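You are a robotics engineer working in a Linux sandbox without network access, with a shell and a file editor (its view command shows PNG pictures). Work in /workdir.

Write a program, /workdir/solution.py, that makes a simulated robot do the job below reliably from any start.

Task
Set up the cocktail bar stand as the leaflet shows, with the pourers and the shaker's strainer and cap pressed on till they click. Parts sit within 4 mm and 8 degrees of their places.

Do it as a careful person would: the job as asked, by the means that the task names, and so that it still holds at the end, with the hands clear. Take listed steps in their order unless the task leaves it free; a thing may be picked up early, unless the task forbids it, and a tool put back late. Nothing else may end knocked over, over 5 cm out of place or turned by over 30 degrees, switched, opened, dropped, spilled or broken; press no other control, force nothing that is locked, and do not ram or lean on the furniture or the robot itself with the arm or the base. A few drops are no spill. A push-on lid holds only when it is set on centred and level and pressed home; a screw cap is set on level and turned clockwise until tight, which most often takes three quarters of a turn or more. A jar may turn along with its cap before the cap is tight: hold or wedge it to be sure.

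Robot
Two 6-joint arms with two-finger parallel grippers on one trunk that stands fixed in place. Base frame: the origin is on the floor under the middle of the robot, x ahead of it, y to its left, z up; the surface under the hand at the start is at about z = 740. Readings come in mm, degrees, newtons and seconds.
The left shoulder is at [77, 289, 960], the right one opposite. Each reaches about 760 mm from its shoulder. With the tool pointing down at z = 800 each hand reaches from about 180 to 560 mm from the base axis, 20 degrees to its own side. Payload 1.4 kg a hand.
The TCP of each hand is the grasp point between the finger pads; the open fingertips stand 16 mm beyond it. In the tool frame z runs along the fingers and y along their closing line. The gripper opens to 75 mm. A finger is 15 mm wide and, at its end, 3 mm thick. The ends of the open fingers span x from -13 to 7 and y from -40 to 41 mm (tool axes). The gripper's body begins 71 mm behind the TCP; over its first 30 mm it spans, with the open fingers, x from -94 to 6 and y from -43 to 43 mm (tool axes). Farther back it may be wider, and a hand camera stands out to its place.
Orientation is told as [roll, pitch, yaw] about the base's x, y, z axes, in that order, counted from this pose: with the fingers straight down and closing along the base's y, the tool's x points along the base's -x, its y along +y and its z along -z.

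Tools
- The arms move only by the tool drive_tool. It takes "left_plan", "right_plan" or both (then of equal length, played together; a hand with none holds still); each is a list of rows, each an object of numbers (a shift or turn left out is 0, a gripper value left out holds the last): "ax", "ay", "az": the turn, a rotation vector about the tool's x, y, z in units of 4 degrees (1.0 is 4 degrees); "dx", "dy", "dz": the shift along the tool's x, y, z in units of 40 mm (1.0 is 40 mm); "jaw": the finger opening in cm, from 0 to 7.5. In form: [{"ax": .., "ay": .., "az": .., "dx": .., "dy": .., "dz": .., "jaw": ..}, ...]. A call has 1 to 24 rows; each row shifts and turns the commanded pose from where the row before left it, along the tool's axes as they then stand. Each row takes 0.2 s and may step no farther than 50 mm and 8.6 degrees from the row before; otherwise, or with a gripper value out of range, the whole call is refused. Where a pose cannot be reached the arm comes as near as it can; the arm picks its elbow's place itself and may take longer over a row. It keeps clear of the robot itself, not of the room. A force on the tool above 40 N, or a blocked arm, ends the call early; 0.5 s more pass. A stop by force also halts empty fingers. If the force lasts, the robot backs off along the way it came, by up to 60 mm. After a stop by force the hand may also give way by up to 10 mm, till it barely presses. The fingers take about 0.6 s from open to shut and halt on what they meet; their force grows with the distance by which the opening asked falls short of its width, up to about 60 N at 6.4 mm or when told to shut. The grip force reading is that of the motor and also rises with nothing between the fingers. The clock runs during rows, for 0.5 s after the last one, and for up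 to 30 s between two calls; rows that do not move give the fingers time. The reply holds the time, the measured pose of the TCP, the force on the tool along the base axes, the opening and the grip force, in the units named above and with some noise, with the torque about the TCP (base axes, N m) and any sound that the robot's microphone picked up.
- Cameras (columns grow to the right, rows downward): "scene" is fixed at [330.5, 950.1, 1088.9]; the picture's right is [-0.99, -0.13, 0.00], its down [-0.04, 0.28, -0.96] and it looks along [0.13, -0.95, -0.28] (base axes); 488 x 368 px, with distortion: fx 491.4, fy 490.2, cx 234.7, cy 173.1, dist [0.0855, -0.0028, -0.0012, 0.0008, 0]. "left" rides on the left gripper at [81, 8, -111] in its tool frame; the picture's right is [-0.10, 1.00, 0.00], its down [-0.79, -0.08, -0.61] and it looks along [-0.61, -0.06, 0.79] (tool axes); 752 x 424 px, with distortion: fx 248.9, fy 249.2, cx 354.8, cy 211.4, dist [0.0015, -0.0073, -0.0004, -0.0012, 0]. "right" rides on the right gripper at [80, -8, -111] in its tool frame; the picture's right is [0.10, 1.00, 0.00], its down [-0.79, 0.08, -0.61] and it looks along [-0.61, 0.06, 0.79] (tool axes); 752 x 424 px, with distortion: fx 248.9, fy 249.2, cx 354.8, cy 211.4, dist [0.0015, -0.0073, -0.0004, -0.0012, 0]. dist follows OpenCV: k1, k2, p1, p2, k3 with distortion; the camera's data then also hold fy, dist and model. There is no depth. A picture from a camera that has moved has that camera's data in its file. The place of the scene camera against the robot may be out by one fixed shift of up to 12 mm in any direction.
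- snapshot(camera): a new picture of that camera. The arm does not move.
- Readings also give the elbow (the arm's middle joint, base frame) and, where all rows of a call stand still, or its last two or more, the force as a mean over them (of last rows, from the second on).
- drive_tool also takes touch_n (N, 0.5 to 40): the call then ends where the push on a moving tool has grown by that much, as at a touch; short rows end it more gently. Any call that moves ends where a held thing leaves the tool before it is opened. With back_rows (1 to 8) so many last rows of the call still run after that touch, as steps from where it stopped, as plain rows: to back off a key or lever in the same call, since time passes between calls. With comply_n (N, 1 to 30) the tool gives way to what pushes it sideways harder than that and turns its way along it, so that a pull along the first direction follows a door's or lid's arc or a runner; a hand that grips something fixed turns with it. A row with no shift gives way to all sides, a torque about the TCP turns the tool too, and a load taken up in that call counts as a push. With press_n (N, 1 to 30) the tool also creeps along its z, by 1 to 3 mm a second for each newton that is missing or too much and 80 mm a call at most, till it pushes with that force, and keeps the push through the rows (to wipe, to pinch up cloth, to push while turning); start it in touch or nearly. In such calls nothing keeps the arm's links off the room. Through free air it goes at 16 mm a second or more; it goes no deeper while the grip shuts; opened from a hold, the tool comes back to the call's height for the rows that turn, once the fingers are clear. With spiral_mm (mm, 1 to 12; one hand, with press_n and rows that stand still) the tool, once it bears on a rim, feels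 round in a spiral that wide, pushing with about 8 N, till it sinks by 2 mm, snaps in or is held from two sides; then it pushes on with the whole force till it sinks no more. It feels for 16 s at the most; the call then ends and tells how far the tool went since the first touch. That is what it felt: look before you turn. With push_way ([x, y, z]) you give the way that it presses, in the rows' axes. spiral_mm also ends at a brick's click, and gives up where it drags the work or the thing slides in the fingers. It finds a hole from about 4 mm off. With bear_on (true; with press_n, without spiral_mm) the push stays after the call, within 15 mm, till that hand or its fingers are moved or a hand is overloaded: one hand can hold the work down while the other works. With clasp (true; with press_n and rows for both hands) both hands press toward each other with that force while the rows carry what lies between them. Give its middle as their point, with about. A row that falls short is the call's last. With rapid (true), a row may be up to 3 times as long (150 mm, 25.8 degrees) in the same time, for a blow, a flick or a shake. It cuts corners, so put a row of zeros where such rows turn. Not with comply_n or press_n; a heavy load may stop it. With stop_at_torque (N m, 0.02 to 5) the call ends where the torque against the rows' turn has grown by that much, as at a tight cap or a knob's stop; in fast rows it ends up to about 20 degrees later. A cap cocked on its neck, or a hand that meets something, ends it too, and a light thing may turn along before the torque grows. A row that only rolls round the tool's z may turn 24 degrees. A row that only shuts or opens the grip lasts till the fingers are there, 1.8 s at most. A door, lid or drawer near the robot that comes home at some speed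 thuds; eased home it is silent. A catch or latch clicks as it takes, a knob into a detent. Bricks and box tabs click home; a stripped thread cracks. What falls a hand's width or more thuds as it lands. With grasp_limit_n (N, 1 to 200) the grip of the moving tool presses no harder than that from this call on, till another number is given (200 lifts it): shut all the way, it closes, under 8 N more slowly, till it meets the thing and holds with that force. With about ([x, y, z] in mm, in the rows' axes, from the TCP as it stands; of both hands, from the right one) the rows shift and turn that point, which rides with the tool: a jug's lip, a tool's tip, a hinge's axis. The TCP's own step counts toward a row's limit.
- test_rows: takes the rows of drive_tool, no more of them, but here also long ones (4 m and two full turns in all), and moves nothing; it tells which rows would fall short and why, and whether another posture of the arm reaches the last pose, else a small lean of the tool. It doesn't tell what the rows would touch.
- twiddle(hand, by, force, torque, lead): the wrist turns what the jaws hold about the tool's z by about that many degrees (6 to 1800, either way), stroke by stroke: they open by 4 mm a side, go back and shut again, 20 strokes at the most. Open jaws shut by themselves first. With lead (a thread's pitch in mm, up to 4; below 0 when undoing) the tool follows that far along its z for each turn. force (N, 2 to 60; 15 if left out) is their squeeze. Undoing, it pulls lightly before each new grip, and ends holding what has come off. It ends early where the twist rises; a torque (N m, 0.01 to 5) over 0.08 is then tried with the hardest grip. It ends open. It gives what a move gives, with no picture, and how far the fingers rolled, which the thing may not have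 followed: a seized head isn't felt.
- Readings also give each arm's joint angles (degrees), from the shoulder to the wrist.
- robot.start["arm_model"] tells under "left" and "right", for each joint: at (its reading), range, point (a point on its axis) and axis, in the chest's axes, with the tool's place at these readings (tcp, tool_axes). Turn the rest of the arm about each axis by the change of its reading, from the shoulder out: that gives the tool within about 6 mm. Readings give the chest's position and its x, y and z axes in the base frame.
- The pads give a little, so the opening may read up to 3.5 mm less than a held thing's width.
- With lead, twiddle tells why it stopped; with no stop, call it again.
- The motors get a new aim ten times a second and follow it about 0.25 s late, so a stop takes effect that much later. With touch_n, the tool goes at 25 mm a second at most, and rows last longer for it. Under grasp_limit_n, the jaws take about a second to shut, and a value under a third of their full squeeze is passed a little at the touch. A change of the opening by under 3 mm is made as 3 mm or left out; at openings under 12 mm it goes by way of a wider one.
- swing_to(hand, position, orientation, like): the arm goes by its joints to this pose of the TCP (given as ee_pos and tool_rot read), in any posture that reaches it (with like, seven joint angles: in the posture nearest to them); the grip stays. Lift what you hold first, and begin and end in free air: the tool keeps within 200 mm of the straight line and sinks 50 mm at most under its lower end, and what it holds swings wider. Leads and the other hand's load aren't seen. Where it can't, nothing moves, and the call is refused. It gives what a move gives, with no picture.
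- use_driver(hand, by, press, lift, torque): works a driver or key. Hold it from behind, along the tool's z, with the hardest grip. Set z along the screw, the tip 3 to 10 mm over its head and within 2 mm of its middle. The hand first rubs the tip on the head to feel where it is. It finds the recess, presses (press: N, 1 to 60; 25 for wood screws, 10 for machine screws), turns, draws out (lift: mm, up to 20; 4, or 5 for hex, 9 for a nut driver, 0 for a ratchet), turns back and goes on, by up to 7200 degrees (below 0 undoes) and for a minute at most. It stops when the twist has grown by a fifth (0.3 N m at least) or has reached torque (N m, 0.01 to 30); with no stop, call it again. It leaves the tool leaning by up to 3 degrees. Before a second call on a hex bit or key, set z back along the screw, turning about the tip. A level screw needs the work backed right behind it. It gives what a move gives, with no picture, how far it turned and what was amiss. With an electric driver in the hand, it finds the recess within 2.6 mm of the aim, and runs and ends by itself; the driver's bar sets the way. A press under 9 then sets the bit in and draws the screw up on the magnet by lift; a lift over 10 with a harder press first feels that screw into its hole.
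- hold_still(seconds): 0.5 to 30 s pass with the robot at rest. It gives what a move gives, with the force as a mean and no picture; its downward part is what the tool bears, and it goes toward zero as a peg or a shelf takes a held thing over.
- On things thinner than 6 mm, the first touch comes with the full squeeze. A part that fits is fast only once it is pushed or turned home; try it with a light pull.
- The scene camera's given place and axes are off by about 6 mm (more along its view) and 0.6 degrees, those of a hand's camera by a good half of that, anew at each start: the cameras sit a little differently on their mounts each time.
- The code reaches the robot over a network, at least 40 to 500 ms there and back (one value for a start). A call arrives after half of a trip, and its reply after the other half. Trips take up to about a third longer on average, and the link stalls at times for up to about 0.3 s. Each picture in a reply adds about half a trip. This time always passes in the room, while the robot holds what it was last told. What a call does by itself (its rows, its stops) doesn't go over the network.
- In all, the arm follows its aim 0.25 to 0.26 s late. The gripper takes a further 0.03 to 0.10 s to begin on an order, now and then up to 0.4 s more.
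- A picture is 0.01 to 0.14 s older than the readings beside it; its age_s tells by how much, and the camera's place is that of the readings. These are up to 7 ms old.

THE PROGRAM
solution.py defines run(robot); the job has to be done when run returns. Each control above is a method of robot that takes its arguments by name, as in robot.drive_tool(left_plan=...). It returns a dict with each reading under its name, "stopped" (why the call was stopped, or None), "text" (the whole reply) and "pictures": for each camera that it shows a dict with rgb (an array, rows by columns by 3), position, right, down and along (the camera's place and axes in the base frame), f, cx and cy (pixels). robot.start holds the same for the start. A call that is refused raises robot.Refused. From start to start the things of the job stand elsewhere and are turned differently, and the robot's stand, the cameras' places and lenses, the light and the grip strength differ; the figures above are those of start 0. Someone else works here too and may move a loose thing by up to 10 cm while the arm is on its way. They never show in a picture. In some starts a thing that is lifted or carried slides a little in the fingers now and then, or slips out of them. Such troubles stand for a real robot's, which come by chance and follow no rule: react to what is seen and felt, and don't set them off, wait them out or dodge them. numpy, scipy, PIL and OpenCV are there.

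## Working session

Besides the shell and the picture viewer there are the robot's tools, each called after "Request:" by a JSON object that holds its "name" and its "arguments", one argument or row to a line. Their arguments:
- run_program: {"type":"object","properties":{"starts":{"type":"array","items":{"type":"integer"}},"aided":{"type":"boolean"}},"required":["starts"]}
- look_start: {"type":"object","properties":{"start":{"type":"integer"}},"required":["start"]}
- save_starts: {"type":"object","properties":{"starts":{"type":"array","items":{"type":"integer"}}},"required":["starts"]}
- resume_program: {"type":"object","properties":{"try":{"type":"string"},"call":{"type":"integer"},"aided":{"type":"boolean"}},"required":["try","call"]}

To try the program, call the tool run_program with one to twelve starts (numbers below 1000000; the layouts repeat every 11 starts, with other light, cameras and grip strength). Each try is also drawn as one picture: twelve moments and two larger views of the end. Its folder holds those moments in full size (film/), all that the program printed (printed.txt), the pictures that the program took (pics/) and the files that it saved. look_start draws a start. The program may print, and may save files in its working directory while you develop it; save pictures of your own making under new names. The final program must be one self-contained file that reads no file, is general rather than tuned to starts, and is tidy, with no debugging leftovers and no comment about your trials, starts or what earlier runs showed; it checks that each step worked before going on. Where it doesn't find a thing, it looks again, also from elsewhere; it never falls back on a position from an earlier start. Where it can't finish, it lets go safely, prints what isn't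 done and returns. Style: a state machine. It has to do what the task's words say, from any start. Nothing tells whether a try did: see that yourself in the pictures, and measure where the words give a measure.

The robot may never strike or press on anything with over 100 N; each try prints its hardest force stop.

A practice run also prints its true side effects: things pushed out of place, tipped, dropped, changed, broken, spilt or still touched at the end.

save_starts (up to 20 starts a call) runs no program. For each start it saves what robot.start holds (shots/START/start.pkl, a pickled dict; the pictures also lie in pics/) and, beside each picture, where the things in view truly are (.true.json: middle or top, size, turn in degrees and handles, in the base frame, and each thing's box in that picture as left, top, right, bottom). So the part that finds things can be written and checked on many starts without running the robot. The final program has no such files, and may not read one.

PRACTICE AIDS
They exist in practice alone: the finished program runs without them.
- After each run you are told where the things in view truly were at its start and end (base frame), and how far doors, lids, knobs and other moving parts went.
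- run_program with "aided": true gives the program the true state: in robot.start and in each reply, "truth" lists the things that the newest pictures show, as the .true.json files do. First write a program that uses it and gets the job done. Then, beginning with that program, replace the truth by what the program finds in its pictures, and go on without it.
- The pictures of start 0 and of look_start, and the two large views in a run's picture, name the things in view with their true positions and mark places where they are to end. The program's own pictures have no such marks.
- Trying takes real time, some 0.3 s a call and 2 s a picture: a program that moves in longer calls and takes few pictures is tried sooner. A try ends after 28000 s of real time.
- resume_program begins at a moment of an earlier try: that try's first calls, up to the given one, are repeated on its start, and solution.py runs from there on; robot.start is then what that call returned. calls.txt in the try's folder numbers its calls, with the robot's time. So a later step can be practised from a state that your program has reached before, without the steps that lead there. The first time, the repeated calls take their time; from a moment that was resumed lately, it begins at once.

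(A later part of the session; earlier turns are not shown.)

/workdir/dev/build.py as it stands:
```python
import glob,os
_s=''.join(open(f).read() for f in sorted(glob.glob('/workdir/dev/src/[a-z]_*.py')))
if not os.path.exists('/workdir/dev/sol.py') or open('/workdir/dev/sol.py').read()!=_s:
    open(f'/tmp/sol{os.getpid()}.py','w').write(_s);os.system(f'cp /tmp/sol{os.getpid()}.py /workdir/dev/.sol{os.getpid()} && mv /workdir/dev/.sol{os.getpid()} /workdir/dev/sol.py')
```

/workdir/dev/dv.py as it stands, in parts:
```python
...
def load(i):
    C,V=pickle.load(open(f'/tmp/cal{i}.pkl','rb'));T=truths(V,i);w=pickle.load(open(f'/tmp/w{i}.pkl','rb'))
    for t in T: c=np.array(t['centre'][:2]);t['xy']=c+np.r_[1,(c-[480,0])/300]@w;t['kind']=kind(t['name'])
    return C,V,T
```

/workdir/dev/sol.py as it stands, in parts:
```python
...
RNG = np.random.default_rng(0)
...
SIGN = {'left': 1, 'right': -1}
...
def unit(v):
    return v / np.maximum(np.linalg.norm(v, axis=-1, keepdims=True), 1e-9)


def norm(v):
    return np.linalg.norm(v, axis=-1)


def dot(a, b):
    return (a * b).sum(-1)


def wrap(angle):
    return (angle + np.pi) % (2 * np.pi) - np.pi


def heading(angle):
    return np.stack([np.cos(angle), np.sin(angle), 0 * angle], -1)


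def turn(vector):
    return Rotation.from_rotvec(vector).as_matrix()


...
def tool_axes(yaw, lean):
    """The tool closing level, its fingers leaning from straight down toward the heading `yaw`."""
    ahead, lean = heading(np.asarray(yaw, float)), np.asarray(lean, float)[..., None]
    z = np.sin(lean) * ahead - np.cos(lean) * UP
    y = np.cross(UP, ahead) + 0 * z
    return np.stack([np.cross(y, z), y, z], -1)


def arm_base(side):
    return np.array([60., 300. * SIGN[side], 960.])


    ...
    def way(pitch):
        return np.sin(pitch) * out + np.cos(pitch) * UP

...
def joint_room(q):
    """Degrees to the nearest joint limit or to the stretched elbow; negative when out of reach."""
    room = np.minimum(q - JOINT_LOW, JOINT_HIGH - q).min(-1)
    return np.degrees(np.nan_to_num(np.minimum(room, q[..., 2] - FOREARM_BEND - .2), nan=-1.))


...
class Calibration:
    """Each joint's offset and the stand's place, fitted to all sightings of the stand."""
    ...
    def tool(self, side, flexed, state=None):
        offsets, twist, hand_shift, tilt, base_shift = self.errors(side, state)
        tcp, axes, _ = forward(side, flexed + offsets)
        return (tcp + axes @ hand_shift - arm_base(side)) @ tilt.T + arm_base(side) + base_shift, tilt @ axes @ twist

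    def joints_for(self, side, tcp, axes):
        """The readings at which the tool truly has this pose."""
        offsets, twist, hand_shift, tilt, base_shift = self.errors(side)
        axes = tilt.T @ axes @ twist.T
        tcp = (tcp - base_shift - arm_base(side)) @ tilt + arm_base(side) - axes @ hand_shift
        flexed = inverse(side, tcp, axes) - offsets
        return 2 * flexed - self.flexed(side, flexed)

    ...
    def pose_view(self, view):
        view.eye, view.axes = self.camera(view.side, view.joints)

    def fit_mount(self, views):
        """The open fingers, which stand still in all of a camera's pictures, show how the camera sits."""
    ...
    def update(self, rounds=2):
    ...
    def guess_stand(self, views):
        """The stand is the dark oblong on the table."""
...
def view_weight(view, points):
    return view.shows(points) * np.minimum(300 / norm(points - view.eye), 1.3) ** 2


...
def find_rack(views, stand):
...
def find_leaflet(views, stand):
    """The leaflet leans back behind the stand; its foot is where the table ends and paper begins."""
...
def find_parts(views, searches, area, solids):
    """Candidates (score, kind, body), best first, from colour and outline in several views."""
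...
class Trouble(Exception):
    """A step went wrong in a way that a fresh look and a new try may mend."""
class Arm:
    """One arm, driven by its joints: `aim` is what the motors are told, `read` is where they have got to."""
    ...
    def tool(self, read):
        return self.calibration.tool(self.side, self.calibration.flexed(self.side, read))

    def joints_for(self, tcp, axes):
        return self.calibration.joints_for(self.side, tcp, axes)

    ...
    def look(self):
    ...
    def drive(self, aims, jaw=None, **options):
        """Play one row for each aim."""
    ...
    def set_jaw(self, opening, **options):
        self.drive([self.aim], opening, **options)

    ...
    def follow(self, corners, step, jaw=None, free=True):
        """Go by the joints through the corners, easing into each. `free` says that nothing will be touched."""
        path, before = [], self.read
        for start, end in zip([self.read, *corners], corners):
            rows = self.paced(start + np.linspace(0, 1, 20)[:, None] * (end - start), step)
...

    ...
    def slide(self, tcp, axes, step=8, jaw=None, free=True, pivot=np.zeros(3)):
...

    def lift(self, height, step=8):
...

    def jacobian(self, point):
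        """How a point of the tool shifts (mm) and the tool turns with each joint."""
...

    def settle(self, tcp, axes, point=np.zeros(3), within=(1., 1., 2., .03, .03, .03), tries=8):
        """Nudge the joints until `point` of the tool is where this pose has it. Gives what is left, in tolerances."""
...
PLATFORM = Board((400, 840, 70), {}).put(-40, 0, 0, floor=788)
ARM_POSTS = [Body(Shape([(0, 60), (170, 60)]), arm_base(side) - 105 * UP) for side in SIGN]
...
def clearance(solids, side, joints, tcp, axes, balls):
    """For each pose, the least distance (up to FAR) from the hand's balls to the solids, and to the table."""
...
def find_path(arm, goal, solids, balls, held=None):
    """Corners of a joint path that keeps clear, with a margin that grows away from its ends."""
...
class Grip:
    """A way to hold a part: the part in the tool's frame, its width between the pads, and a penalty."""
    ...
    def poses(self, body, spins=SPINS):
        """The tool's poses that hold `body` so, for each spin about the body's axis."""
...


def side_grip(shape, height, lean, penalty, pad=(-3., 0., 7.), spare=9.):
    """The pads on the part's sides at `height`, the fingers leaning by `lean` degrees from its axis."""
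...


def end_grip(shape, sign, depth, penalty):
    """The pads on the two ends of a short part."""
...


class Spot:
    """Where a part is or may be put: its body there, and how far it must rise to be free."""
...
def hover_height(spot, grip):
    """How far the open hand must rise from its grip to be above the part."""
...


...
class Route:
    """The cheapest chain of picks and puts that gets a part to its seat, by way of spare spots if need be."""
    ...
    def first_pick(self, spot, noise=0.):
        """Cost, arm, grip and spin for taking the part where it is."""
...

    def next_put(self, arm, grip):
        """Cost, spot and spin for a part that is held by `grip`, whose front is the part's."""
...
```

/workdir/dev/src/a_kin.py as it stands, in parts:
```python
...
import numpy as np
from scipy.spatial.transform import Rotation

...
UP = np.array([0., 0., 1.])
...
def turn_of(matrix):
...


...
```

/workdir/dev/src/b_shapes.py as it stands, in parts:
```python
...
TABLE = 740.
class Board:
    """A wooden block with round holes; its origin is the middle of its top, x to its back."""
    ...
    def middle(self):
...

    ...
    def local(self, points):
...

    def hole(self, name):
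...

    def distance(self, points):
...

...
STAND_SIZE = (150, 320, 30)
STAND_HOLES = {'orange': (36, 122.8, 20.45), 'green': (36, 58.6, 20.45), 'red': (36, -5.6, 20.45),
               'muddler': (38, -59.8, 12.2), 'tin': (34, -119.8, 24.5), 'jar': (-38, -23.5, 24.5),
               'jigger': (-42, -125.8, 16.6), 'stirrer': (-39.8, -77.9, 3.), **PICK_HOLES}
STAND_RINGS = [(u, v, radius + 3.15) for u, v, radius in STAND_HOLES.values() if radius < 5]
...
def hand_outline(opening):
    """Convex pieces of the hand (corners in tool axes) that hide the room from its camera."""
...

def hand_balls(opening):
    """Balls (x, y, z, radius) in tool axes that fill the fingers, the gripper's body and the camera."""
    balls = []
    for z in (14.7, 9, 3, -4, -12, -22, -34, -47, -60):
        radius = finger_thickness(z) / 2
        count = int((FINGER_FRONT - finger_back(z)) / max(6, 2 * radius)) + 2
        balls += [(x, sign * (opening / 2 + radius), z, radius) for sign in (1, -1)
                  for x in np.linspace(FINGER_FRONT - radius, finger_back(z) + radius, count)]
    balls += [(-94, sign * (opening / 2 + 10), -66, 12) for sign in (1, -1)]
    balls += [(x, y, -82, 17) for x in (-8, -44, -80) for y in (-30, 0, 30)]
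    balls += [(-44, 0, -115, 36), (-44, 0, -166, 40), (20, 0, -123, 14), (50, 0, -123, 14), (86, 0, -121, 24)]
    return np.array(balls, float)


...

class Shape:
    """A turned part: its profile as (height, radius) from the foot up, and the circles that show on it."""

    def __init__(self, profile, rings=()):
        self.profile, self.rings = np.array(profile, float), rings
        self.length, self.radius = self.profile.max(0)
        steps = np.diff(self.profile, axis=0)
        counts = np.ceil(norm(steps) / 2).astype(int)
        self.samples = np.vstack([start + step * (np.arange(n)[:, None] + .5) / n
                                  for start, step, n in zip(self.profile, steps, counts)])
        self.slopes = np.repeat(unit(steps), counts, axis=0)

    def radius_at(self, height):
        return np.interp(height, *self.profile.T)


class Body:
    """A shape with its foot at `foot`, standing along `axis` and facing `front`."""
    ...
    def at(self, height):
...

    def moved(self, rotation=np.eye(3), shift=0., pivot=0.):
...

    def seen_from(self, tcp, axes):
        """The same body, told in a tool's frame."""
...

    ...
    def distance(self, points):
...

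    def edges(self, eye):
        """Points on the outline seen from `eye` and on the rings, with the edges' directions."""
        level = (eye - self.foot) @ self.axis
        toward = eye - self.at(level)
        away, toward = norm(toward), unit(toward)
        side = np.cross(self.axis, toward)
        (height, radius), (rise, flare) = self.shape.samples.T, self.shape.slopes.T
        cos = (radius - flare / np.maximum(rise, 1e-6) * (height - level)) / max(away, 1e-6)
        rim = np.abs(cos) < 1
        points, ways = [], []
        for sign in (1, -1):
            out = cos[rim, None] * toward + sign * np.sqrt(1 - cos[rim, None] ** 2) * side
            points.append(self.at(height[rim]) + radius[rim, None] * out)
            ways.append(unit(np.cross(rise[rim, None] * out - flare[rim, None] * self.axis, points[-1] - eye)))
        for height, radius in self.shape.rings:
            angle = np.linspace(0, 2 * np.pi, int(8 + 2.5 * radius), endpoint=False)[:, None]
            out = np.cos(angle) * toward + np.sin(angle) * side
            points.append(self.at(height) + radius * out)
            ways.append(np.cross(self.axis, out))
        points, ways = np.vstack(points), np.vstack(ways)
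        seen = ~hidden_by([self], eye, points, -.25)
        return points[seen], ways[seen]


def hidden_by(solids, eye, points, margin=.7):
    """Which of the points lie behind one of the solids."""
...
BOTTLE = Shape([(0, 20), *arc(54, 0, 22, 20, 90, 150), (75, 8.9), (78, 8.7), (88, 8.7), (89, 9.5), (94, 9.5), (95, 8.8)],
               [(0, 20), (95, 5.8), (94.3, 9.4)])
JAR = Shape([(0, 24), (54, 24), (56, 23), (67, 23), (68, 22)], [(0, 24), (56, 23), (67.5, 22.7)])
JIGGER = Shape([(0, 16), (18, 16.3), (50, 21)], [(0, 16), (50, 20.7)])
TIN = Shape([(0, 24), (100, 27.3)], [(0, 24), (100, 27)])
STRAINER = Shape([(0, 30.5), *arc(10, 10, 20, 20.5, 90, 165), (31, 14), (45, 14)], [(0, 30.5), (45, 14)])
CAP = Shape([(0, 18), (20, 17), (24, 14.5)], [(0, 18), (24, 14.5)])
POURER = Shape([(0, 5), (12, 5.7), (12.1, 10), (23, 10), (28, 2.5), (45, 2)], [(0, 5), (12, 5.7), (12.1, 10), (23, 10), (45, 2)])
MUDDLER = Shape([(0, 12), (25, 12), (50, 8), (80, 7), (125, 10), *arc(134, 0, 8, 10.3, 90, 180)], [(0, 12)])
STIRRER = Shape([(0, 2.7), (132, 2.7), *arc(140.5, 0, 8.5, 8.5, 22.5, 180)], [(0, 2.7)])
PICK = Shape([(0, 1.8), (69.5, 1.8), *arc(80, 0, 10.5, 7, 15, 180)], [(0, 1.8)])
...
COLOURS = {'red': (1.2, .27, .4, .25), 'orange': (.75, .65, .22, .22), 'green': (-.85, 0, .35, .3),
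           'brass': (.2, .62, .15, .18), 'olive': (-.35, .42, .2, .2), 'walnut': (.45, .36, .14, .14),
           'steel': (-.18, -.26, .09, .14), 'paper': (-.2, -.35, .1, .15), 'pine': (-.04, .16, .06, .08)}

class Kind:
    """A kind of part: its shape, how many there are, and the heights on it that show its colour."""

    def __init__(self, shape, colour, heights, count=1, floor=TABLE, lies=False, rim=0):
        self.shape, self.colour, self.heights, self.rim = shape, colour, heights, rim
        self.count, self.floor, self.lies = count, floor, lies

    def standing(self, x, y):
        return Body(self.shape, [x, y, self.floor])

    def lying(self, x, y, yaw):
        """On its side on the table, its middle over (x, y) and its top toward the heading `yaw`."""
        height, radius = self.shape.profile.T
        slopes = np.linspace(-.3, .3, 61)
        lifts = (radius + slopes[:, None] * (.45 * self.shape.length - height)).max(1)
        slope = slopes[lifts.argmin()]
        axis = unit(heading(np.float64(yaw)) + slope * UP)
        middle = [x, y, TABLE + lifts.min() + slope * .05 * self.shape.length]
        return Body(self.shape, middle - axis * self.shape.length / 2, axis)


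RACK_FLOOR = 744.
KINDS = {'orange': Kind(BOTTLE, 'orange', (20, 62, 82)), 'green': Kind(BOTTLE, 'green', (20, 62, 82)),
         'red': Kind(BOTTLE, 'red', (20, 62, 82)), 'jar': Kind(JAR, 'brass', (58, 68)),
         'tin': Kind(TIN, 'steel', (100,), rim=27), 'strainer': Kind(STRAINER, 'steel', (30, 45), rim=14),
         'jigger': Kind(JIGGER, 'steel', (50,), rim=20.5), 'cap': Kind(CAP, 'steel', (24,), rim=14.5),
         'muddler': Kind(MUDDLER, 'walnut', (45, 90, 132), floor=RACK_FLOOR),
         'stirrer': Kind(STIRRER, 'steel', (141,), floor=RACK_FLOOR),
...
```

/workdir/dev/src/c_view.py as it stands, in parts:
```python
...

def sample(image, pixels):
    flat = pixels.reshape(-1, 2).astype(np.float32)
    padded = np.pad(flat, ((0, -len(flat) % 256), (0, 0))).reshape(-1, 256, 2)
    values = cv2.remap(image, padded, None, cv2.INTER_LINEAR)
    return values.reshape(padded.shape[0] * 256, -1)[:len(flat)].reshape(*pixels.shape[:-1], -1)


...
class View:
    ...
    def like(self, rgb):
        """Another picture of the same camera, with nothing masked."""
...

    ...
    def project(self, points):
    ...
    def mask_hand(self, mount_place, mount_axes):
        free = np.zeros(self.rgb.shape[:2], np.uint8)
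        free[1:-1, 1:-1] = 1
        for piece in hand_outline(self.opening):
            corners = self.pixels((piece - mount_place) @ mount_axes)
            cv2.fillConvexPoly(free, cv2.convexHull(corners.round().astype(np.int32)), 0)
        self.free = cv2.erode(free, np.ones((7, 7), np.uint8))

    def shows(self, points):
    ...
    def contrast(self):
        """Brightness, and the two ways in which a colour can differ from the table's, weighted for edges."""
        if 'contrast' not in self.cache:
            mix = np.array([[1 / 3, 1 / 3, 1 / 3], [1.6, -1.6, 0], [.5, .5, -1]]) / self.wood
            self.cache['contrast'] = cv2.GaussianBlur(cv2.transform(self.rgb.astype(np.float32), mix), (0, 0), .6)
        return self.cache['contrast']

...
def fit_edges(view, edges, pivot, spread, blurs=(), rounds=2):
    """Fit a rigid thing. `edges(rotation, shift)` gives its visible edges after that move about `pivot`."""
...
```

View /workdir/v/a.jpg

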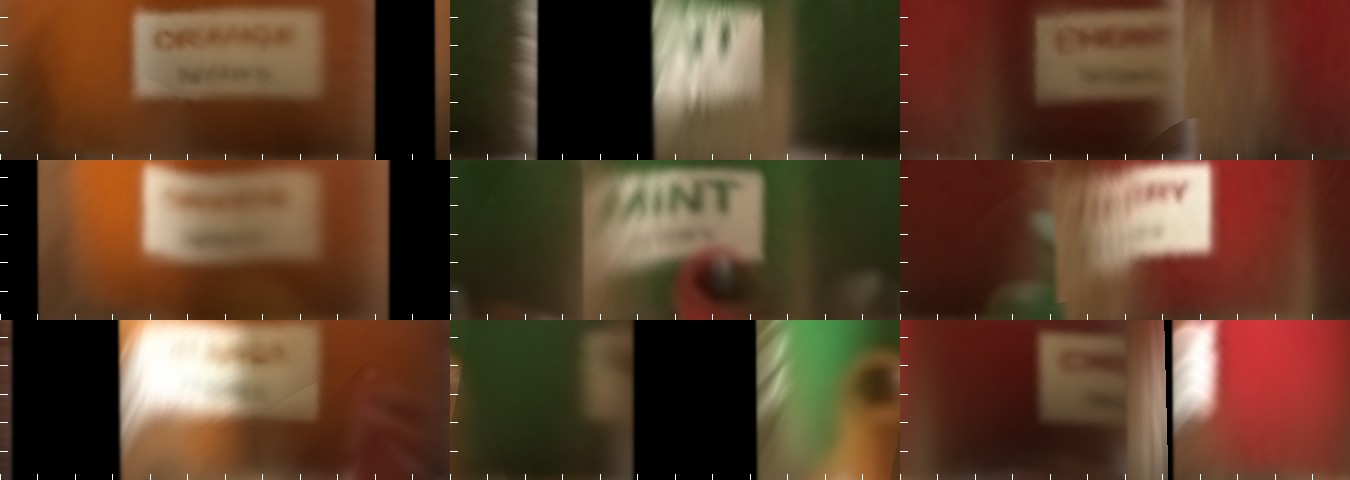

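```bash
cd /workdir/dev; python3 - <<'E'
p='src/b_shapes.py';s=open(p).read()
s=s.replace('''    def __init__(self, profile, rings=()):
        self.profile, self.rings = np.array(profile, float), rings
''','''    def __init__(self, profile, rings=(), labelled=False):
        self.profile, self.rings, self.labelled = np.array(profile, float), rings, labelled
''')
s=s.replace('''class Shape:
''','''LABEL_HEIGHTS, LABEL_REACH = np.arange(24., 51), np.radians(72)


class Shape:
''')
s=s.replace('''        points, ways = np.vstack(points), np.vstack(ways)
        seen = ~hidden_by([self]''','''        for out in heading(np.array([-LABEL_REACH, LABEL_REACH])) @ self.axes.T:
            if self.shape.labelled and out @ toward > .25 + self.shape.radius / away:
                points.append(self.at(LABEL_HEIGHTS) + self.shape.radius * out)
                ways.append(self.axis + 0 * points[-1])
        points, ways = np.vstack(points), np.vstack(ways)
        seen = ~hidden_by([self]''')
s=s.replace("[(0, 20), (95, 5.8), (94.3, 9.4)])","[(0, 20), (95, 5.8), (94.3, 9.4)], labelled=True)")
s=s.replace('''    def __init__(self, shape, colour, heights, count=1, floor=TABLE, lies=False, rim=0):
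        self.shape, self.colour, self.heights, self.rim = shape, colour, heights, rim
        self.count, self.floor, self.lies = count, floor, lies
''','''    def __init__(self, name, shape, colour, heights, sure, count=1, floor=TABLE, lies=False, rim=0):
        self.name, self.shape, self.colour, self.heights, self.sure = name, shape, colour, heights, sure
        self.count, self.floor, self.lies, self.rim = count, floor, lies, rim
''')
s=s.replace('''"""A kind of part: its shape, how many there are, and the heights on it that show its colour."""''','''"""A kind of part: its shape, the heights on it that show its colour, and the score of a sure find."""''')
s=s[:s.index("KINDS = {")]+'''KINDS = {kind.name: kind for kind in (
    *(Kind(colour, BOTTLE, colour, (20, 62, 82), .25) for colour in ('orange', 'green', 'red')),
    Kind('jar', JAR, 'brass', (58, 68), .3),
    Kind('tin', TIN, 'steel', (100,), .25, rim=27),
    Kind('strainer', STRAINER, 'steel', (30, 45), .22, rim=14),
    Kind('jigger', JIGGER, 'steel', (50,), .28, rim=20.5),
    Kind('cap', CAP, 'steel', (24,), .25, rim=14.5),
    Kind('muddler', MUDDLER, 'walnut', (45, 90, 132), .25, floor=RACK_FLOOR),
    Kind('stirrer', STIRRER, 'steel', (141,), .2, floor=RACK_FLOOR),
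    Kind('pick', PICK, 'olive', (79,), .14, count=4, floor=RACK_FLOOR),
    Kind('pourer', POURER, 'brass', (18,), .14, count=3, lies=True))}
'''
open(p,'w').write(s)
p='src/e_find.py';s=open(p).read()
s+='''

def find_label(views, bottle, colour, solids):
    """The bottle, facing the way in which its glass is covered by the label."""
    angles = np.radians(np.arange(0, 360, 2))
    out = heading(angles) @ bottle.axes.T
    points = bottle.at([25, 28, 36, 49])[:, None] + bottle.shape.radius * out
    votes, weights = 0., .05
    for view in views:
        weight = view_weight(view, points) * (dot(out, unit(view.eye - points)) - .2).clip(0) ** 2
        weight[weight > 0] *= ~hidden_by(solids, view.eye, points[weight > 0])
        light = sample(view.rgb, view.project(points)) / view.wood
        hue = (light @ HUES)[..., 1:] / (light.mean(-1, keepdims=True) + .1)
        glass, paper = np.array(COLOURS[colour][:2]), np.array(COLOURS['label'][:2])
        votes += (weight * np.tanh(6 * (.4 - (hue - paper) @ (glass - paper) / norm(glass - paper) ** 2))).sum(0)
        weights += weight.sum(0)
    cover = np.tanh((LABEL_REACH - np.abs(wrap(angles[:, None] - angles))) / .05)
    score = cover @ (votes / weights) + .02 * np.cos(angles[:, None] - angles) @ (1 / (1 + weights))
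    return Body(bottle.shape, bottle.foot, bottle.axis, out[score.argmax()])


def fit_body(view, body, spread, pivot, hidden, blurs=(3, 2, 1.2)):
    """Fit a part's outline in one view. Gives the body, what the view tells of its pose, and the share found."""
    def edges(rotation, shift):
        points, ways = body.moved(rotation, shift, pivot).edges(view.eye)
        good = view.shows(points)
        good[good] = ~hidden(points[good])
        return points[good], ways[good]

    twist, information, found = fit_edges(view, edges, pivot, spread, blurs)
    return body.moved(turn(twist[:3]), twist[3:], pivot), information, found


def spread_along(axes, turns, shifts):
    """A covariance of turn and shift, from their sizes along the columns of `axes`."""
    both = np.kron(np.eye(2), axes)
    return both @ np.diag(np.r_[turns, shifts] ** 2) @ both.T
'''
open(p,'w').write(s)
p='src/c_view.py';s=open(p).read()
s=s.replace('''            mix = np.array([[1 / 3, 1 / 3, 1 / 3], [1.6, -1.6, 0], [.5, .5, -1]]) / self.wood
            self.cache['contrast'] = cv2.GaussianBlur(cv2.transform(self.rgb.astype(np.float32), mix), (0, 0), .6)''','''            self.cache['contrast'] = cv2.GaussianBlur(cv2.transform(self.rgb.astype(np.float32), HUES.T / self.wood), (0, 0), .6)''')
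s=s.replace('''def sample(image''','''HUES = np.array([[1 / 3, 1 / 3, 1 / 3], [1.6, -1.6, 0], [.5, .5, -1]]).T


def sample(image''')
open(p,'w').write(s)
p='src/b_shapes.py';s=open(p).read()
s=s.replace("'pine': (-.04, .16, .06, .08)}","'pine': (-.04, .16, .06, .08),\n           'label': (-.15, -.15, .1, .15)}")
open(p,'w').write(s)
E
cat > src/i_world.py <<'E'


# ---------------------------------------------------------------- what the robot knows of the table

# Tool poses of the left arm (x, y, z, yaw, lean), high above all parts; the right arm's are their mirror images.
PARK = (230, 540, 990, 20, 10)
FIRST_LOOKS = [(420, 520, 960, -20, 12), (560, 230, 965, -25, 25), (440, 300, 950, -75, 0), (440, 120, 960, -10, 12),
               (400, 40, 960, 45, 20), (270, 60, 970, -20, 0), (330, 200, 990, -20, 35), (280, 300, 950, -60, -10)]
OPEN_HAND = hand_balls(75)


def own_pose(side, x, y, z, yaw, lean):
    return np.array([x, SIGN[side] * y, z], float), tool_axes(SIGN[side] * np.radians(yaw), np.radians(lean))


class Part:
    """A part that has been found. `seat` names the step whose place it has taken."""

    def __init__(self, kind, body):
        self.kind, self.body, self.seat = kind, body, None


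class World:
    def __init__(self, robot):
        self.stand = Board(STAND_SIZE, STAND_HOLES, STAND_RINGS)
        self.calibration = Calibration(robot.start, self.stand)
        self.arms = [Arm(robot, side, self.calibration) for side in SIGN]
        self.boards, self.parts, self.lenses = [], [], {}
        self.active = self.area = None

    def solids(self, but=None):
        return self.boards + [part.body for part in self.parts if part is not but]

    def obstacles(self, but=None):
        return self.solids(but) + [PLATFORM] + ARM_POSTS

    def use(self, arm):
        """Only one arm is over the table at a time."""
        if self.active not in (None, arm):
            self.travel(self.active, *own_pose(self.active.side, *PARK), jaw=75)
        self.active = arm

    def travel(self, arm, tcp, axes, part=None, held=None, jaw=None):
        """Go to a pose by a clear way. `held` is `part` in the tool's frame."""
        self.use(arm)
        balls = hand_balls(max(arm.opening, jaw or 0))
        if held is not None:
            balls = np.vstack([balls, held.balls()])
        arm.follow(find_path(arm, arm.joints_for(tcp, axes), self.obstacles(part), balls, held), 40 if held is None else 24, jaw)

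    # ------------------------------------------------------------ looking

    def sight_stand(self, view, also=()):
        solids = self.solids() + list(also)
        return self.calibration.sight_stand(view, lambda eye, points: hidden_by(solids[1:], eye, points))

    def viewpoints(self, targets, count, earlier=(), distances=(190, 280), arms=None, sides=None):
        """Arms and tool poses that together show the target points best, given the earlier views."""
        choices = []
        for arm in arms or self.arms:
            aim = targets[RNG.integers(len(targets), size=1500)]
            yaw = np.arctan2(*(aim - arm_base(arm.side)).T[1::-1]) + RNG.uniform(-1.9, 1.9, len(aim))
            axes = tool_axes(yaw, RNG.uniform(-.2, .8, len(aim)))
            eye = aim - RNG.uniform(*distances, (len(aim), 1)) * (axes @ unit(np.array([-.27, 0, 1])))
            place, mount = self.calibration.mount[arm.side]
            tcp = eye - axes @ place
            joints = arm.joints_for(tcp, axes)
            good = np.flatnonzero((joint_room(joints) > 4) & (sides is None or sides(eye)))[:200]
            good = good[np.minimum(*clearance(self.obstacles(), arm.side, joints[good], tcp[good], axes[good], OPEN_HAND)) > 30]
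            good = good[~hidden_by(self.solids(), eye[good], aim[good] + 32 * unit(eye - aim)[good])]
            for k in good:
                lens = self.lenses[arm.side]
                lens.eye, lens.axes = eye[k], axes[k] @ mount
                choices.append((arm, tcp[k], axes[k], eye[k], view_weight(lens, targets)))
        if not choices:
            return []
        eyes, weights = np.array([choice[3] for choice in choices]), np.array([choice[4] for choice in choices])
        cover = sum((view_weight(view, targets) for view in earlier), np.full(len(targets), .5))
        worth, chosen = np.array([1 + .2 * (choice[0] is self.active) for choice in choices]), []
        for _ in range(count):
            best = (worth * (1 / cover - 1 / (cover + weights)).sum(1)).argmax()
            chosen.append(choices[best][:3])
            cover = cover + weights[best]
            worth *= np.minimum(norm(eyes - eyes[best]) / 120, 1)
        return sorted(chosen, key=lambda choice: (choice[0] is not self.active, choice[0].side, choice[1][1] * -SIGN[choice[0].side]))

    def look_at(self, targets, count, **options):
        views = []
        for arm, tcp, axes in self.viewpoints(targets, count, **options):
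            self.travel(arm, tcp, axes, jaw=75)
            views.append(arm.look())
        return views

    def calibrate(self, views):
        """Learn from each view that shows the stand, beginning with those that show it best."""
        def shown(view):
            points = self.stand.edges(view.eye)[0]
            return (view.shows(points) / norm(points - view.eye)).sum()

        rest = sorted(views, key=shown, reverse=True)
        for _ in range(2):
            for view in list(rest):
                if self.sight_stand(view):
                    self.calibration.update(3 if len(self.calibration.sightings[view.side]) < 3 else 1)
                    rest.remove(view)
                view.cache.clear()
        self.calibration.update()
        for view in views:
            self.calibration.pose_view(view)

    def survey(self):
        """Learn the arms' errors, and find the stand, the rack, the leaflet and the parts."""
        views = []
        self.use(self.arms[1])
        for arm in self.arms:
            arm.rest()
        for arm in self.arms:
            for pose in FIRST_LOOKS:
                self.travel(arm, *own_pose(arm.side, *pose), jaw=75)
                views.append(arm.look())
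            self.calibration.fit_mount(views[-len(FIRST_LOOKS):])
            self.lenses[arm.side] = views[-1].like(None)
            for view in (*views[-len(FIRST_LOOKS):], self.lenses[arm.side]):
                view.mask_hand(*self.calibration.mount[arm.side], view.free.shape)
                self.calibration.pose_view(view)
        self.calibration.guess_stand(views)
        self.calibrate(views)
        if min(map(len, self.calibration.sightings.values())) < 3:
            raise Trouble('the stand was not found')
        self.boards = [self.stand, find_rack(views, self.stand), find_leaflet(views, self.stand)]
        self.area = (170, 800), tuple(self.stand.origin[1] + np.array([-620, 620]))
        cells = self.free_cells(self.area, 24)
        more = self.look_at(cells, 14, earlier=views, distances=(260, 330), sides=lambda eye: eye[:, 2] > 1000)
        self.calibrate(more)
        self.find(KINDS.values(), views + more, self.area)
        return views + more

    def free_cells(self, area, step):
        """Points just over the table in front of the leaflet."""
        cells = np.mgrid[slice(*area[0], step), slice(*area[1], step), TABLE + 15:TABLE + 16].reshape(3, -1).T
        reach = np.min([norm(cells - arm_base(side)) for side in SIGN], axis=0)
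        return cells[(reach < 740) & (self.boards[2].local(cells)[:, 2] > 10 - 200 * (np.abs(self.boards[2].local(cells)[:, 1]) > 220))]

    def missing(self, kind):
        return kind.count - sum(part.kind is kind for part in self.parts)

    def find(self, kinds, views, area, fallen=False, share=.5):
        """Add the parts of these kinds that the views show, as long as some are missing."""
        searches = [(kind, lying) for kind in kinds for lying in (False, True) if fallen or lying == kind.lies]
        for score, kind, body in sorted(find_parts(views, searches, area, self.boards), key=lambda found: -found[0] / found[1].sure):
            balls = body.balls()[:, :3]
            free = all(solid.distance(balls[balls[:, 2] > TABLE + 26 * (kind.floor > TABLE)]).min(initial=9) > -3
                       for solid in self.solids())
            behind = self.boards[2].local(body.foot)[2] < 0 and abs(self.boards[2].local(body.foot)[1]) < 220
            if self.missing(kind) and score > share * kind.sure and free and not behind:
                if kind.shape.labelled:
                    body = find_label(views, body, kind.colour, self.solids())
                self.parts.append(Part(kind, body))
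                self.parts[-1].score = score
E
python3 - <<'E'
p='/workdir/dev/src/c_view.py';s=open(p).read()
s=s.replace('''        free = np.zeros(self.rgb.shape[:2], np.uint8)
''','''        free = np.zeros(self.rgb.shape[:2], np.uint8)
''')
open(p,'w').write(s)
p='/workdir/dev/src/i_world.py';s=open(p).read()
s=s.replace('''            self.lenses[arm.side] = views[-1].like(None)
            for view in (*views[-len(FIRST_LOOKS):], self.lenses[arm.side]):
                view.mask_hand(*self.calibration.mount[arm.side], view.free.shape)
                self.calibration.pose_view(view)
''','''            for view in views[-len(FIRST_LOOKS):]:
                view.mask_hand(*self.calibration.mount[arm.side])
                self.calibration.pose_view(view)
            self.lenses[arm.side] = copy.copy(views[-1])
''')
open(p,'w').write(s)
E
cat > harness.py <<'E'
import sys,os,pickle,time,traceback
sys.path.insert(0,'/workdir/dev')
from sol import *
import sol
np.set_printoptions(precision=1,suppress=True,linewidth=170)
class Proxy:
    def __init__(s,robot): s._r=robot;s.n=0;s.start=robot.start;s.Refused=robot.Refused;s.log=[];s.truth={};s.clock=0;s.note(robot.start)
    def note(s,r):
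        s.clock=r.get('clock',s.clock);s.last_truth=r.get('truth') or getattr(s,'last_truth',None)
    def __getattr__(s,k):
        if k.startswith('_'): raise AttributeError(k)
        f=getattr(s._r,k)
        def call(**kw):
            s.n+=1;r=f(**kw);s.note(r)
            if k!='snapshot':
                ex={a:b for a,b in r.items() if b and not any(w in a for w in ('ee_pos','tool_rot','contact_force','wrist_torque','width','joint angles','elbow','chest','truth','text','pictures','clock','allow','gripper_force','mean'))}
                if ex: print('   ! call',s.n,k,ex)
            return r
        return call
class Pk(pickle.Pickler):
    def persistent_id(s,o): return 'robot' if isinstance(o,Proxy) else None
def dump(o,name):
    with open(name,'wb') as f: Pk(f).dump(o)
def undump(name,robot=None):
    u=pickle.Unpickler(open(name,'rb'));u.persistent_load=lambda i: robot
    return u.load()
def checkpoint(R,o,tag):
    dump((R.n,o),f'cp_{tag}.pkl');print(f'CHECKPOINT {tag} call {R.n} clock {R.clock}')
def restore(R,run,tag):
    R.n,o=undump(f'/workdir/runs/{run}/cp_{tag}.pkl',R);return o
def keep(view,tag,**extra):
    v=copy.copy(view);v.cache={};v.__dict__.update(extra);os.makedirs('views',exist_ok=True);keep.n+=1
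    dump(v,f'views/{keep.n:03d}_{tag}.pkl')
keep.n=0
def tkind(n): return n.split()[0] if 'bottle' in n else n.split()[-1]
def truth_of(R,kind,near=None):
    L=[t for t in R.last_truth or [] if tkind(t['name'])==kind]
    if near is not None: L=sorted(L,key=lambda t:norm(np.array(t['centre'])-near))[:1]
    return [(t['centre'],'tilt',t['tilt'],'yaw',t['yaw'],t['foot_top_z']) for t in L]
E
cat > x1.py <<'E'
from harness import *
def run(robot):
    R=Proxy(robot);W=World(R);t=time.process_time()
    V=W.survey();print('cpu',time.process_time()-t,'clock',R.clock,{s:len(x) for s,x in W.calibration.sightings.items()})
    print(' '.join(f'{p.kind.name}({p.body.middle[0]:.0f},{p.body.middle[1]:.0f}):{p.score/p.kind.sure:.1f}'+(f'/{np.degrees(np.arctan2(*p.body.front[1::-1]))+90:.0f}' if p.kind.shape.labelled else '') for p in W.parts))
    print('missing',[k.name for k in KINDS.values() if W.missing(k)])
    for a in W.arms: print(np.degrees(a.trail).T.round(2).tolist())
    for v in V: v.cache={}
    dump(V,'survey.pkl');checkpoint(R,W,'survey')
E
cat > use.sh <<'E'
#!/bin/bash
cd /workdir/dev && python3 build.py && python3 -c "import $1" && printf "import sys\nsys.path.insert(0,'/workdir/dev')\nfrom $1 import run\n# $(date)\n" > ../solution.py
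E
chmod +x use.sh; ./use.sh x1; cat ../solution.py
```

```text
import sys
sys.path.insert(0,'/workdir/dev')
from x1 import run
# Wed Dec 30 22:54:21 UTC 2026
```

Request:
{"name": "run_program", "arguments": {
  "starts": [4],
  "aided": true
}}

```text
start 4: the program ran to its end; ended at 102 s after 65 calls; force stops 0; side effects: none; picture: runs/012_start4/film.png
truly, at the start (base frame, mm): orange bitters bottle middle [427.0, 520.0, 787.0], turned -104.0 degrees; green bitters bottle middle [507.0, 527.0, 787.0], turned 113.0 degrees; red bitters bottle middle [405.0, 371.0, 787.0], turned 85.0 degrees; olive pick middle [462.0, -247.0, 789.0], turned -93.0 degrees; olive pick middle [460.0, -291.0, 789.0], turned -93.0 degrees; olive pick middle [523.0, -98.0, 789.0], turned -93.0 degrees; olive pick middle [519.0, -143.0, 789.0], turned -93.0 degrees; steel stirrer middle [519.0, -205.0, 819.0], turned -93.0 degrees; wooden muddler middle [514.0, -272.0, 815.0], turned -93.0 degrees; olive jar middle [325.0, 481.0, 774.0], turned -80.0 degrees; steel jigger middle [536.0, 354.0, 765.0], turned 171.0 degrees; shaker tin middle [204.0, -236.0, 790.0], turned 161.0 degrees; brass pourer middle [606.0, 120.0, 750.0], turned 52.0 degrees; brass pourer middle [308.0, 95.0, 750.0], turned -106.0 degrees; brass pourer middle [385.0, -39.0, 750.0], turned 66.0 degrees; shaker strainer middle [600.0, -115.0, 762.0], turned -104.0 degrees
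truly, at the end (base frame, mm): orange bitters bottle middle [427.0, 520.0, 787.0], turned -104.0 degrees; green bitters bottle middle [507.0, 527.0, 787.0], turned 113.0 degrees; red bitters bottle middle [405.0, 371.0, 787.0], turned 85.0 degrees; olive pick middle [462.0, -247.0, 789.0], turned -93.0 degrees; olive pick middle [460.0, -291.0, 789.0], turned -93.0 degrees; olive pick middle [523.0, -98.0, 789.0], turned -93.0 degrees; olive pick middle [519.0, -143.0, 789.0], turned -93.0 degrees; steel stirrer middle [519.0, -205.0, 819.0], turned -93.0 degrees; wooden muddler middle [514.0, -272.0, 815.0], turned -93.0 degrees; olive jar middle [325.0, 481.0, 774.0], turned -80.0 degrees; steel jigger middle [536.0, 354.0, 765.0], turned 171.0 degrees; shaker tin middle [204.0, -236.0, 790.0], turned 161.0 degrees; brass pourer middle [606.0, 120.0, 750.0], turned 52.0 degrees; brass pourer middle [308.0, 95.0, 750.0], turned -106.0 degrees; brass pourer middle [385.0, -39.0, 750.0], turned 66.0 degrees; shaker strainer middle [600.0, -115.0, 762.0], turned -104.0 degrees
cpu 16.289328514 clock 101.7 {'left': 11, 'right': 11}
green(504,526):2.5/105 jar(322,481):2.4 pourer(304,93):2.1 red(403,371):2.0/85 pick(520,-100):2.0 muddler(510,-276):2.0 orange(424,522):1.9/253 pick(454,-293):1.9 pick(455,-250):1.9 tin(200,-237):1.9 jigger(531,354):1.6 pourer(380,-38):1.5 cap(314,-334):1.5 pourer(379,-37):1.5 stirrer(515,-206):1.5 pick(512,-143):1.5 strainer(594,-117):0.7
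missing []
[[0.08, -0.1, -0.01, -0.04, -0.02, 0.04], [0.31, 1.11, 0.71, 0.65, 0.87, 0.96]]
[[0.03, -0.05, 0.11, -0.27, 0.02, 0.01], [0.28, 1.17, 0.8, 0.7, 0.73, 1.04]]
CHECKPOINT survey call 65 clock 101.7
```

```bash
cd /workdir/dev; python3 - <<'E'
p='src/i_world.py';s=open(p).read()
s=s.replace(".min(initial=9) > -3",".min(initial=9) > 0")
open(p,'w').write(s)
p='src/a_kin.py';s=open(p).read()
s=s.replace("from scipy.spatial.transform","from scipy.spatial import ConvexHull\nfrom scipy.spatial.transform")
open(p,'w').write(s)
p='src/b_shapes.py';s=open(p).read()
s=s.replace('''def hand_balls(''','''def behind_hand(opening, eye, points, margin=.6):
    """Which of the points the hand hides from `eye`, all in tool axes."""
    hidden = np.zeros(len(points), bool)
    for piece in hand_outline(opening):
        faces = ConvexHull(piece).equations
        start, end = faces[:, :3] @ eye + faces[:, 3] - margin, points @ faces[:, :3].T + faces[:, 3] - margin
        crossing = start / (start - end + 1e-9)
        enter, leave = np.where(start > 0, crossing, 0).max(1), np.where(end > 0, crossing, 1).min(1)
        hidden |= (enter < leave) & ~((start > 0) & (end > 0)).any(1)
    return hidden


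def hand_balls(''')
open(p,'w').write(s)
E
cat > src/j_handle.py <<'E'


# ---------------------------------------------------------------- picking up

def side_grips(shape, height, leans, best=15, **options):
    return [side_grip(shape, height, lean, ((lean - best) / 22) ** 2, **options) for lean in leans]


LOW_PAD = (-1., 0., 10.)
GRIPS = {BOTTLE: side_grips(BOTTLE, 42, (0, 10, 20, 30, 40, 47)),
         JAR: side_grips(JAR, 42, (0, 10, 20, 30, 40, 47)),
         TIN: side_grips(TIN, 84, (0, 10, 20, 30, 40)) + side_grips(TIN, 65, (47,)),
         JIGGER: side_grips(JIGGER, 46, (0, 10, 20, 30, 40, 47)),
         STRAINER: side_grips(STRAINER, 40, (0, 10, 20, 30, 40), pad=LOW_PAD),
         CAP: side_grips(CAP, 14, (0, 10, 20, 30, 40), pad=LOW_PAD),
         MUDDLER: side_grips(MUDDLER, 129, (0, 10, 20, 30, 38)),
         STIRRER: side_grips(STIRRER, 140.5, (0, 10, 20, 30, 38)),
         PICK: side_grips(PICK, 80, (0, 10, 20, 30, 40, 50), spare=7),
         POURER: side_grips(POURER, 17.5, (62, 70, 78), best=66, pad=(-3., 0., 10.), spare=8)
         + side_grips(POURER, 17.5, (90, 105, 120, 135), best=100, pad=LOW_PAD, spare=8)
         + [end_grip(POURER, sign, 10, 6) for sign in (1, -1)]}
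PADS = np.array([-3., 0., 7.])


def refit_loose(world, part, view):
    """Where a resting part is in a close view, and how well its outline was found there."""
    body, solids = part.body, world.solids(part)
    standing = body.axis[2] > .7
    tilt = .03 if standing and part.kind.floor > TABLE else .004 if standing else .02
    spread = spread_along(np.eye(3), [tilt, tilt, .15], [4, 4, .7])
    pivot = body.at(np.max(part.kind.heights))
    return fit_body(view, body, spread, pivot, lambda points: hidden_by(solids, view.eye, points), (4, 3, 2, 1.2))


def refit_held(world, arm, held, view, loose=1.):
    """Where a part sits in the hand, in the tool's frame."""
    tcp, axes = world.calibration.tool(arm.side, view.joints)
    view = view.like(view.rgb)
    view.eye, view.axes = world.calibration.mount[arm.side]
    solids = world.solids()

    def hidden(points):
        return behind_hand(view.opening, view.eye, points)

    spread = spread_along(np.eye(3), loose * np.array([.02, .06, .02]), loose * np.array([2., .6, 2.]))
    return fit_body(view, held, spread, PADS, hidden, (3, 2, 1.2))
E
cat > x2.py <<'E'
from harness import *
def ang(R): return np.degrees(turn_of(R))
def perr(arm,tcp,axes,point=np.zeros(3)):
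    p,A=arm.pose;return (p+A@point-tcp-axes@point).round(1),ang(A@axes.T).round(1)
def seat_body(W,name,shape,depth): return Body(shape,W.stand.hole(name)-depth*UP,UP,-W.stand.axes[:,0])
def pick(R,W,part,arm,grip,spin,rise=25,force=None):
    spot=Spot(part.body,rise)
    tcp,axes=grip.poses(part.body,spin);hover=hover_height(spot,grip).min()
    W.travel(arm,tcp+hover*UP,axes,jaw=grip.opening);print(' travel err',*perr(arm,tcp+hover*UP,axes))
    view=arm.look();b,info,found=refit_loose(W,part,view);print(' refit',b.middle-part.body.middle,ang(b.axes@part.body.axes.T),round(found,2),truth_of(R,part.kind.name,b.middle))
    keep(view,'pre_'+part.kind.name,body=b,was=part.body)
    tcp2,axes2=grip.poses(b);k=np.einsum('nij,ij->n',axes2,axes).argmax();tcp,axes=tcp2[k],axes2[k];part.body=b
    arm.slide(tcp+(hover-12)*UP,axes,4);print(' slide err',*perr(arm,tcp+(hover-12)*UP,axes))
    arm.slide(tcp+2*UP,axes,8);print(' down err',*perr(arm,tcp+2*UP,axes));n=R.n
    left=arm.settle(tcp,axes,PADS,(1.2,1.2,1.5,.025,.025,.04));print(' settle',R.n-n,*perr(arm,tcp,axes,PADS))
    before=arm.pose
    arm.set_jaw(0,**({'grasp_limit_n':force} if force else {}));print(' closed',arm.opening,arm.reply[arm.side+'_gripper_force'],'moved',*perr(arm,*before))
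    held=b.seen_from(*arm.pose);held=held.moved(shift=[0,-(held.foot+held.axis*((PADS-held.foot)@held.axis))[1],0])
    p,A=arm.pose;arm.lift(rise+10,6);print(' lift err',*perr(arm,p+(rise+10)*UP,A),arm.opening)
    view=arm.look();h,info,found=refit_held(W,arm,held,view);print(' held',h.foot,h.foot-held.foot,ang(h.axes@held.axes.T),round(found,2),truth_of(R,part.kind.name,b.middle))
    keep(view,'held_'+part.kind.name,held=h,was=held,mount=W.calibration.mount[arm.side])
    return Grip(h,grip.width,0)
def fetch(R,W,name,seat,labelled=False,**kw):
    part=[p for p in W.parts if p.kind.name==name][0];t=time.process_time()
    route=Route(W.arms,GRIPS[part.kind.shape],[seat],W.obstacles(part),labelled)
    cost,arm,grip,spin=route.first_pick(Spot(part.body,25));print(name,'cost',round(cost,1),arm.side,'lean',np.degrees(np.arctan2(-grip.held.axis[0],-grip.held.axis[2])).round(),'cpu',round(time.process_time()-t,2))
    grip=pick(R,W,part,arm,grip,spin,**kw)
    cost,spot,spin=route.next_put(arm,grip);print(' put cost',round(cost,1))
    return part,arm,grip,spin
def run(robot):
    R=Proxy(robot);W=restore(R,'012_start4','survey')
    del W.parts[13]
    seat=Spot(seat_body(W,'red',BOTTLE,14),14)
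    part,arm,grip,spin=fetch(R,W,'red',seat)
    tcp,axes=grip.poses(seat.body,spin)
    W.travel(arm,tcp+40*UP,axes,part,grip.held);print('travel err',*perr(arm,tcp+40*UP,axes))
    checkpoint(R,(W,part,arm,grip,spin,seat),'over')
    rng=np.random.default_rng(1)
    for k in range(8):
        o=np.r_[rng.normal(0,2,2),19];arm.slide(tcp+o,axes,4,pivot=grip.held.foot);e0=perr(arm,tcp+o,axes,grip.held.foot);n=R.n
        arm.settle(tcp+o,axes,grip.held.foot,(.5,.5,2,.03,.03,.05));print('slide',*e0,'settle',R.n-n,*perr(arm,tcp+o,axes,grip.held.foot))
        view=arm.look();keep(view,'over',held=grip.held,mount=W.calibration.mount[arm.side])
        arm.lift(8,4)
    # stiffness: the bottle on the rim
    o=np.array([-14,0,14.]);arm.slide(tcp+o+3*UP,axes,4);arm.settle(tcp+o+3*UP,axes,grip.held.foot)
    log=[]
    for d in (0,5,10,20,30,40,50,30,10):
        arm.drive([arm.joints_for(tcp+o-d*UP,axes)]*3);F=np.array(arm.reply['left_mean force']);log.append((arm.aim,arm.read,F,arm.reply['left_wrist_torque']))
        print(d,'F',F,arm.reply['left_wrist_torque'],'lag',np.degrees(arm.aim-arm.read).round(2),'JtF',(arm.jacobian(grip.held.foot)[:3].T@-F/1000).round(2).tolist(),*perr(arm,tcp+o,axes,grip.held.foot))
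    arm.rest();arm.lift(20);arm.look();print(truth_of(R,'stand'),truth_of(R,'red'))
    print(np.degrees(arm.trail).T.round(2).tolist())
E
./use.sh x2; tail -3 ../runs/012_start4/calls.txt; ls ../runs/012_start4
```

```text
63 98.8 s snapshot
64 101.7 s drive_tool
65 101.8 s snapshot
calls.txt
cp_survey.pkl
film
film.png
pics
printed.txt
solution.py
survey.pkl
```

Request:
{"name": "resume_program", "arguments": {
  "try": "012_start4",
  "call": 65,
  "aided": true
}}

```text
start 4: the program crashed; ended at 102 s after 0 calls; force stops 0; side effects: none; picture: runs/013_start4/film.png
truly, at the start (base frame, mm): orange bitters bottle middle [427.0, 520.0, 787.0], turned -104.0 degrees; green bitters bottle middle [507.0, 527.0, 787.0], turned 113.0 degrees; red bitters bottle middle [405.0, 371.0, 787.0], turned 85.0 degrees; olive pick middle [462.0, -247.0, 789.0], turned -93.0 degrees; olive pick middle [460.0, -291.0, 789.0], turned -93.0 degrees; olive pick middle [523.0, -98.0, 789.0], turned -93.0 degrees; olive pick middle [519.0, -143.0, 789.0], turned -93.0 degrees; steel stirrer middle [519.0, -205.0, 819.0], turned -93.0 degrees; wooden muddler middle [514.0, -272.0, 815.0], turned -93.0 degrees; olive jar middle [325.0, 481.0, 774.0], turned -80.0 degrees; steel jigger middle [536.0, 354.0, 765.0], turned 171.0 degrees; shaker tin middle [204.0, -236.0, 790.0], turned 161.0 degrees; brass pourer middle [606.0, 120.0, 750.0], turned 52.0 degrees; brass pourer middle [308.0, 95.0, 750.0], turned -106.0 degrees; brass pourer middle [385.0, -39.0, 750.0], turned 66.0 degrees; shaker strainer middle [600.0, -115.0, 762.0], turned -104.0 degrees
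truly, at the end (base frame, mm): orange bitters bottle middle [427.0, 520.0, 787.0], turned -104.0 degrees; green bitters bottle middle [507.0, 527.0, 787.0], turned 113.0 degrees; red bitters bottle middle [405.0, 371.0, 787.0], turned 85.0 degrees; olive pick middle [462.0, -247.0, 789.0], turned -93.0 degrees; olive pick middle [460.0, -291.0, 789.0], turned -93.0 degrees; olive pick middle [523.0, -98.0, 789.0], turned -93.0 degrees; olive pick middle [519.0, -143.0, 789.0], turned -93.0 degrees; steel stirrer middle [519.0, -205.0, 819.0], turned -93.0 degrees; wooden muddler middle [514.0, -272.0, 815.0], turned -93.0 degrees; olive jar middle [325.0, 481.0, 774.0], turned -80.0 degrees; steel jigger middle [536.0, 354.0, 765.0], turned 171.0 degrees; shaker tin middle [204.0, -236.0, 790.0], turned 161.0 degrees; brass pourer middle [606.0, 120.0, 750.0], turned 52.0 degrees; brass pourer middle [308.0, 95.0, 750.0], turned -106.0 degrees; brass pourer middle [385.0, -39.0, 750.0], turned 66.0 degrees; shaker strainer middle [600.0, -115.0, 762.0], turned -104.0 degrees
Traceback (most recent call last):
  File "/workdir/dev/x2.py", line 34, in run
    part,arm,grip,spin=fetch(R,W,'red',seat)
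                       ~~~~~^^^^^^^^^^^^^^^^
  File "/workdir/dev/x2.py", line 25, in fetch
    route=Route(W.arms,GRIPS[part.kind.shape],[seat],W.obstacles(part),labelled)
                       ~~~~~^^^^^^^^^^^^^^^^^
KeyError: <sol.Shape object at 0x7f491a4f33f0>
```

```bash
cd /workdir/dev; python3 - <<'E'
p='harness.py';s=open(p).read()
s=s.replace("    def persistent_id(s,o): return 'robot' if isinstance(o,Proxy) else None","""    def persistent_id(s,o):
        if isinstance(o,Proxy): return 'robot'
        if isinstance(o,Kind): return 'K'+o.name
        if isinstance(o,Shape): return next(('S'+k.name for k in KINDS.values() if k.shape is o),None)""")
s=s.replace("u.persistent_load=lambda i: robot","u.persistent_load=lambda i: robot if i=='robot' else KINDS[i[1:]] if i[0]=='K' else KINDS[i[1:]].shape")
open(p,'w').write(s)
E
python3 - <<'E'
import sys;sys.path.insert(0,'/workdir/dev')
from harness import *
class Fake: start={};Refused=None
R=Proxy(Fake());f='/workdir/runs/012_start4/cp_survey.pkl'
n,W=undump(f,R)
for p in W.parts: p.kind=KINDS[p.kind.name];p.body.shape=p.kind.shape
dump((n,W),f)
from x2 import *
W=restore(R,'012_start4','survey')
for name in ('red','tin'):
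    part=[p for p in W.parts if p.kind.name==name][0];seat=Spot(seat_body(W,name,part.kind.shape,14),14);t=time.process_time()
    route=Route(W.arms,GRIPS[part.kind.shape],[seat],W.obstacles(part),False);print(route.first_pick(Spot(part.body,25))[0],time.process_time()-t)
E
```

```text
1.6721112906160278 0.09222599399999998
5.0221766814093165 0.08243985799999998
```

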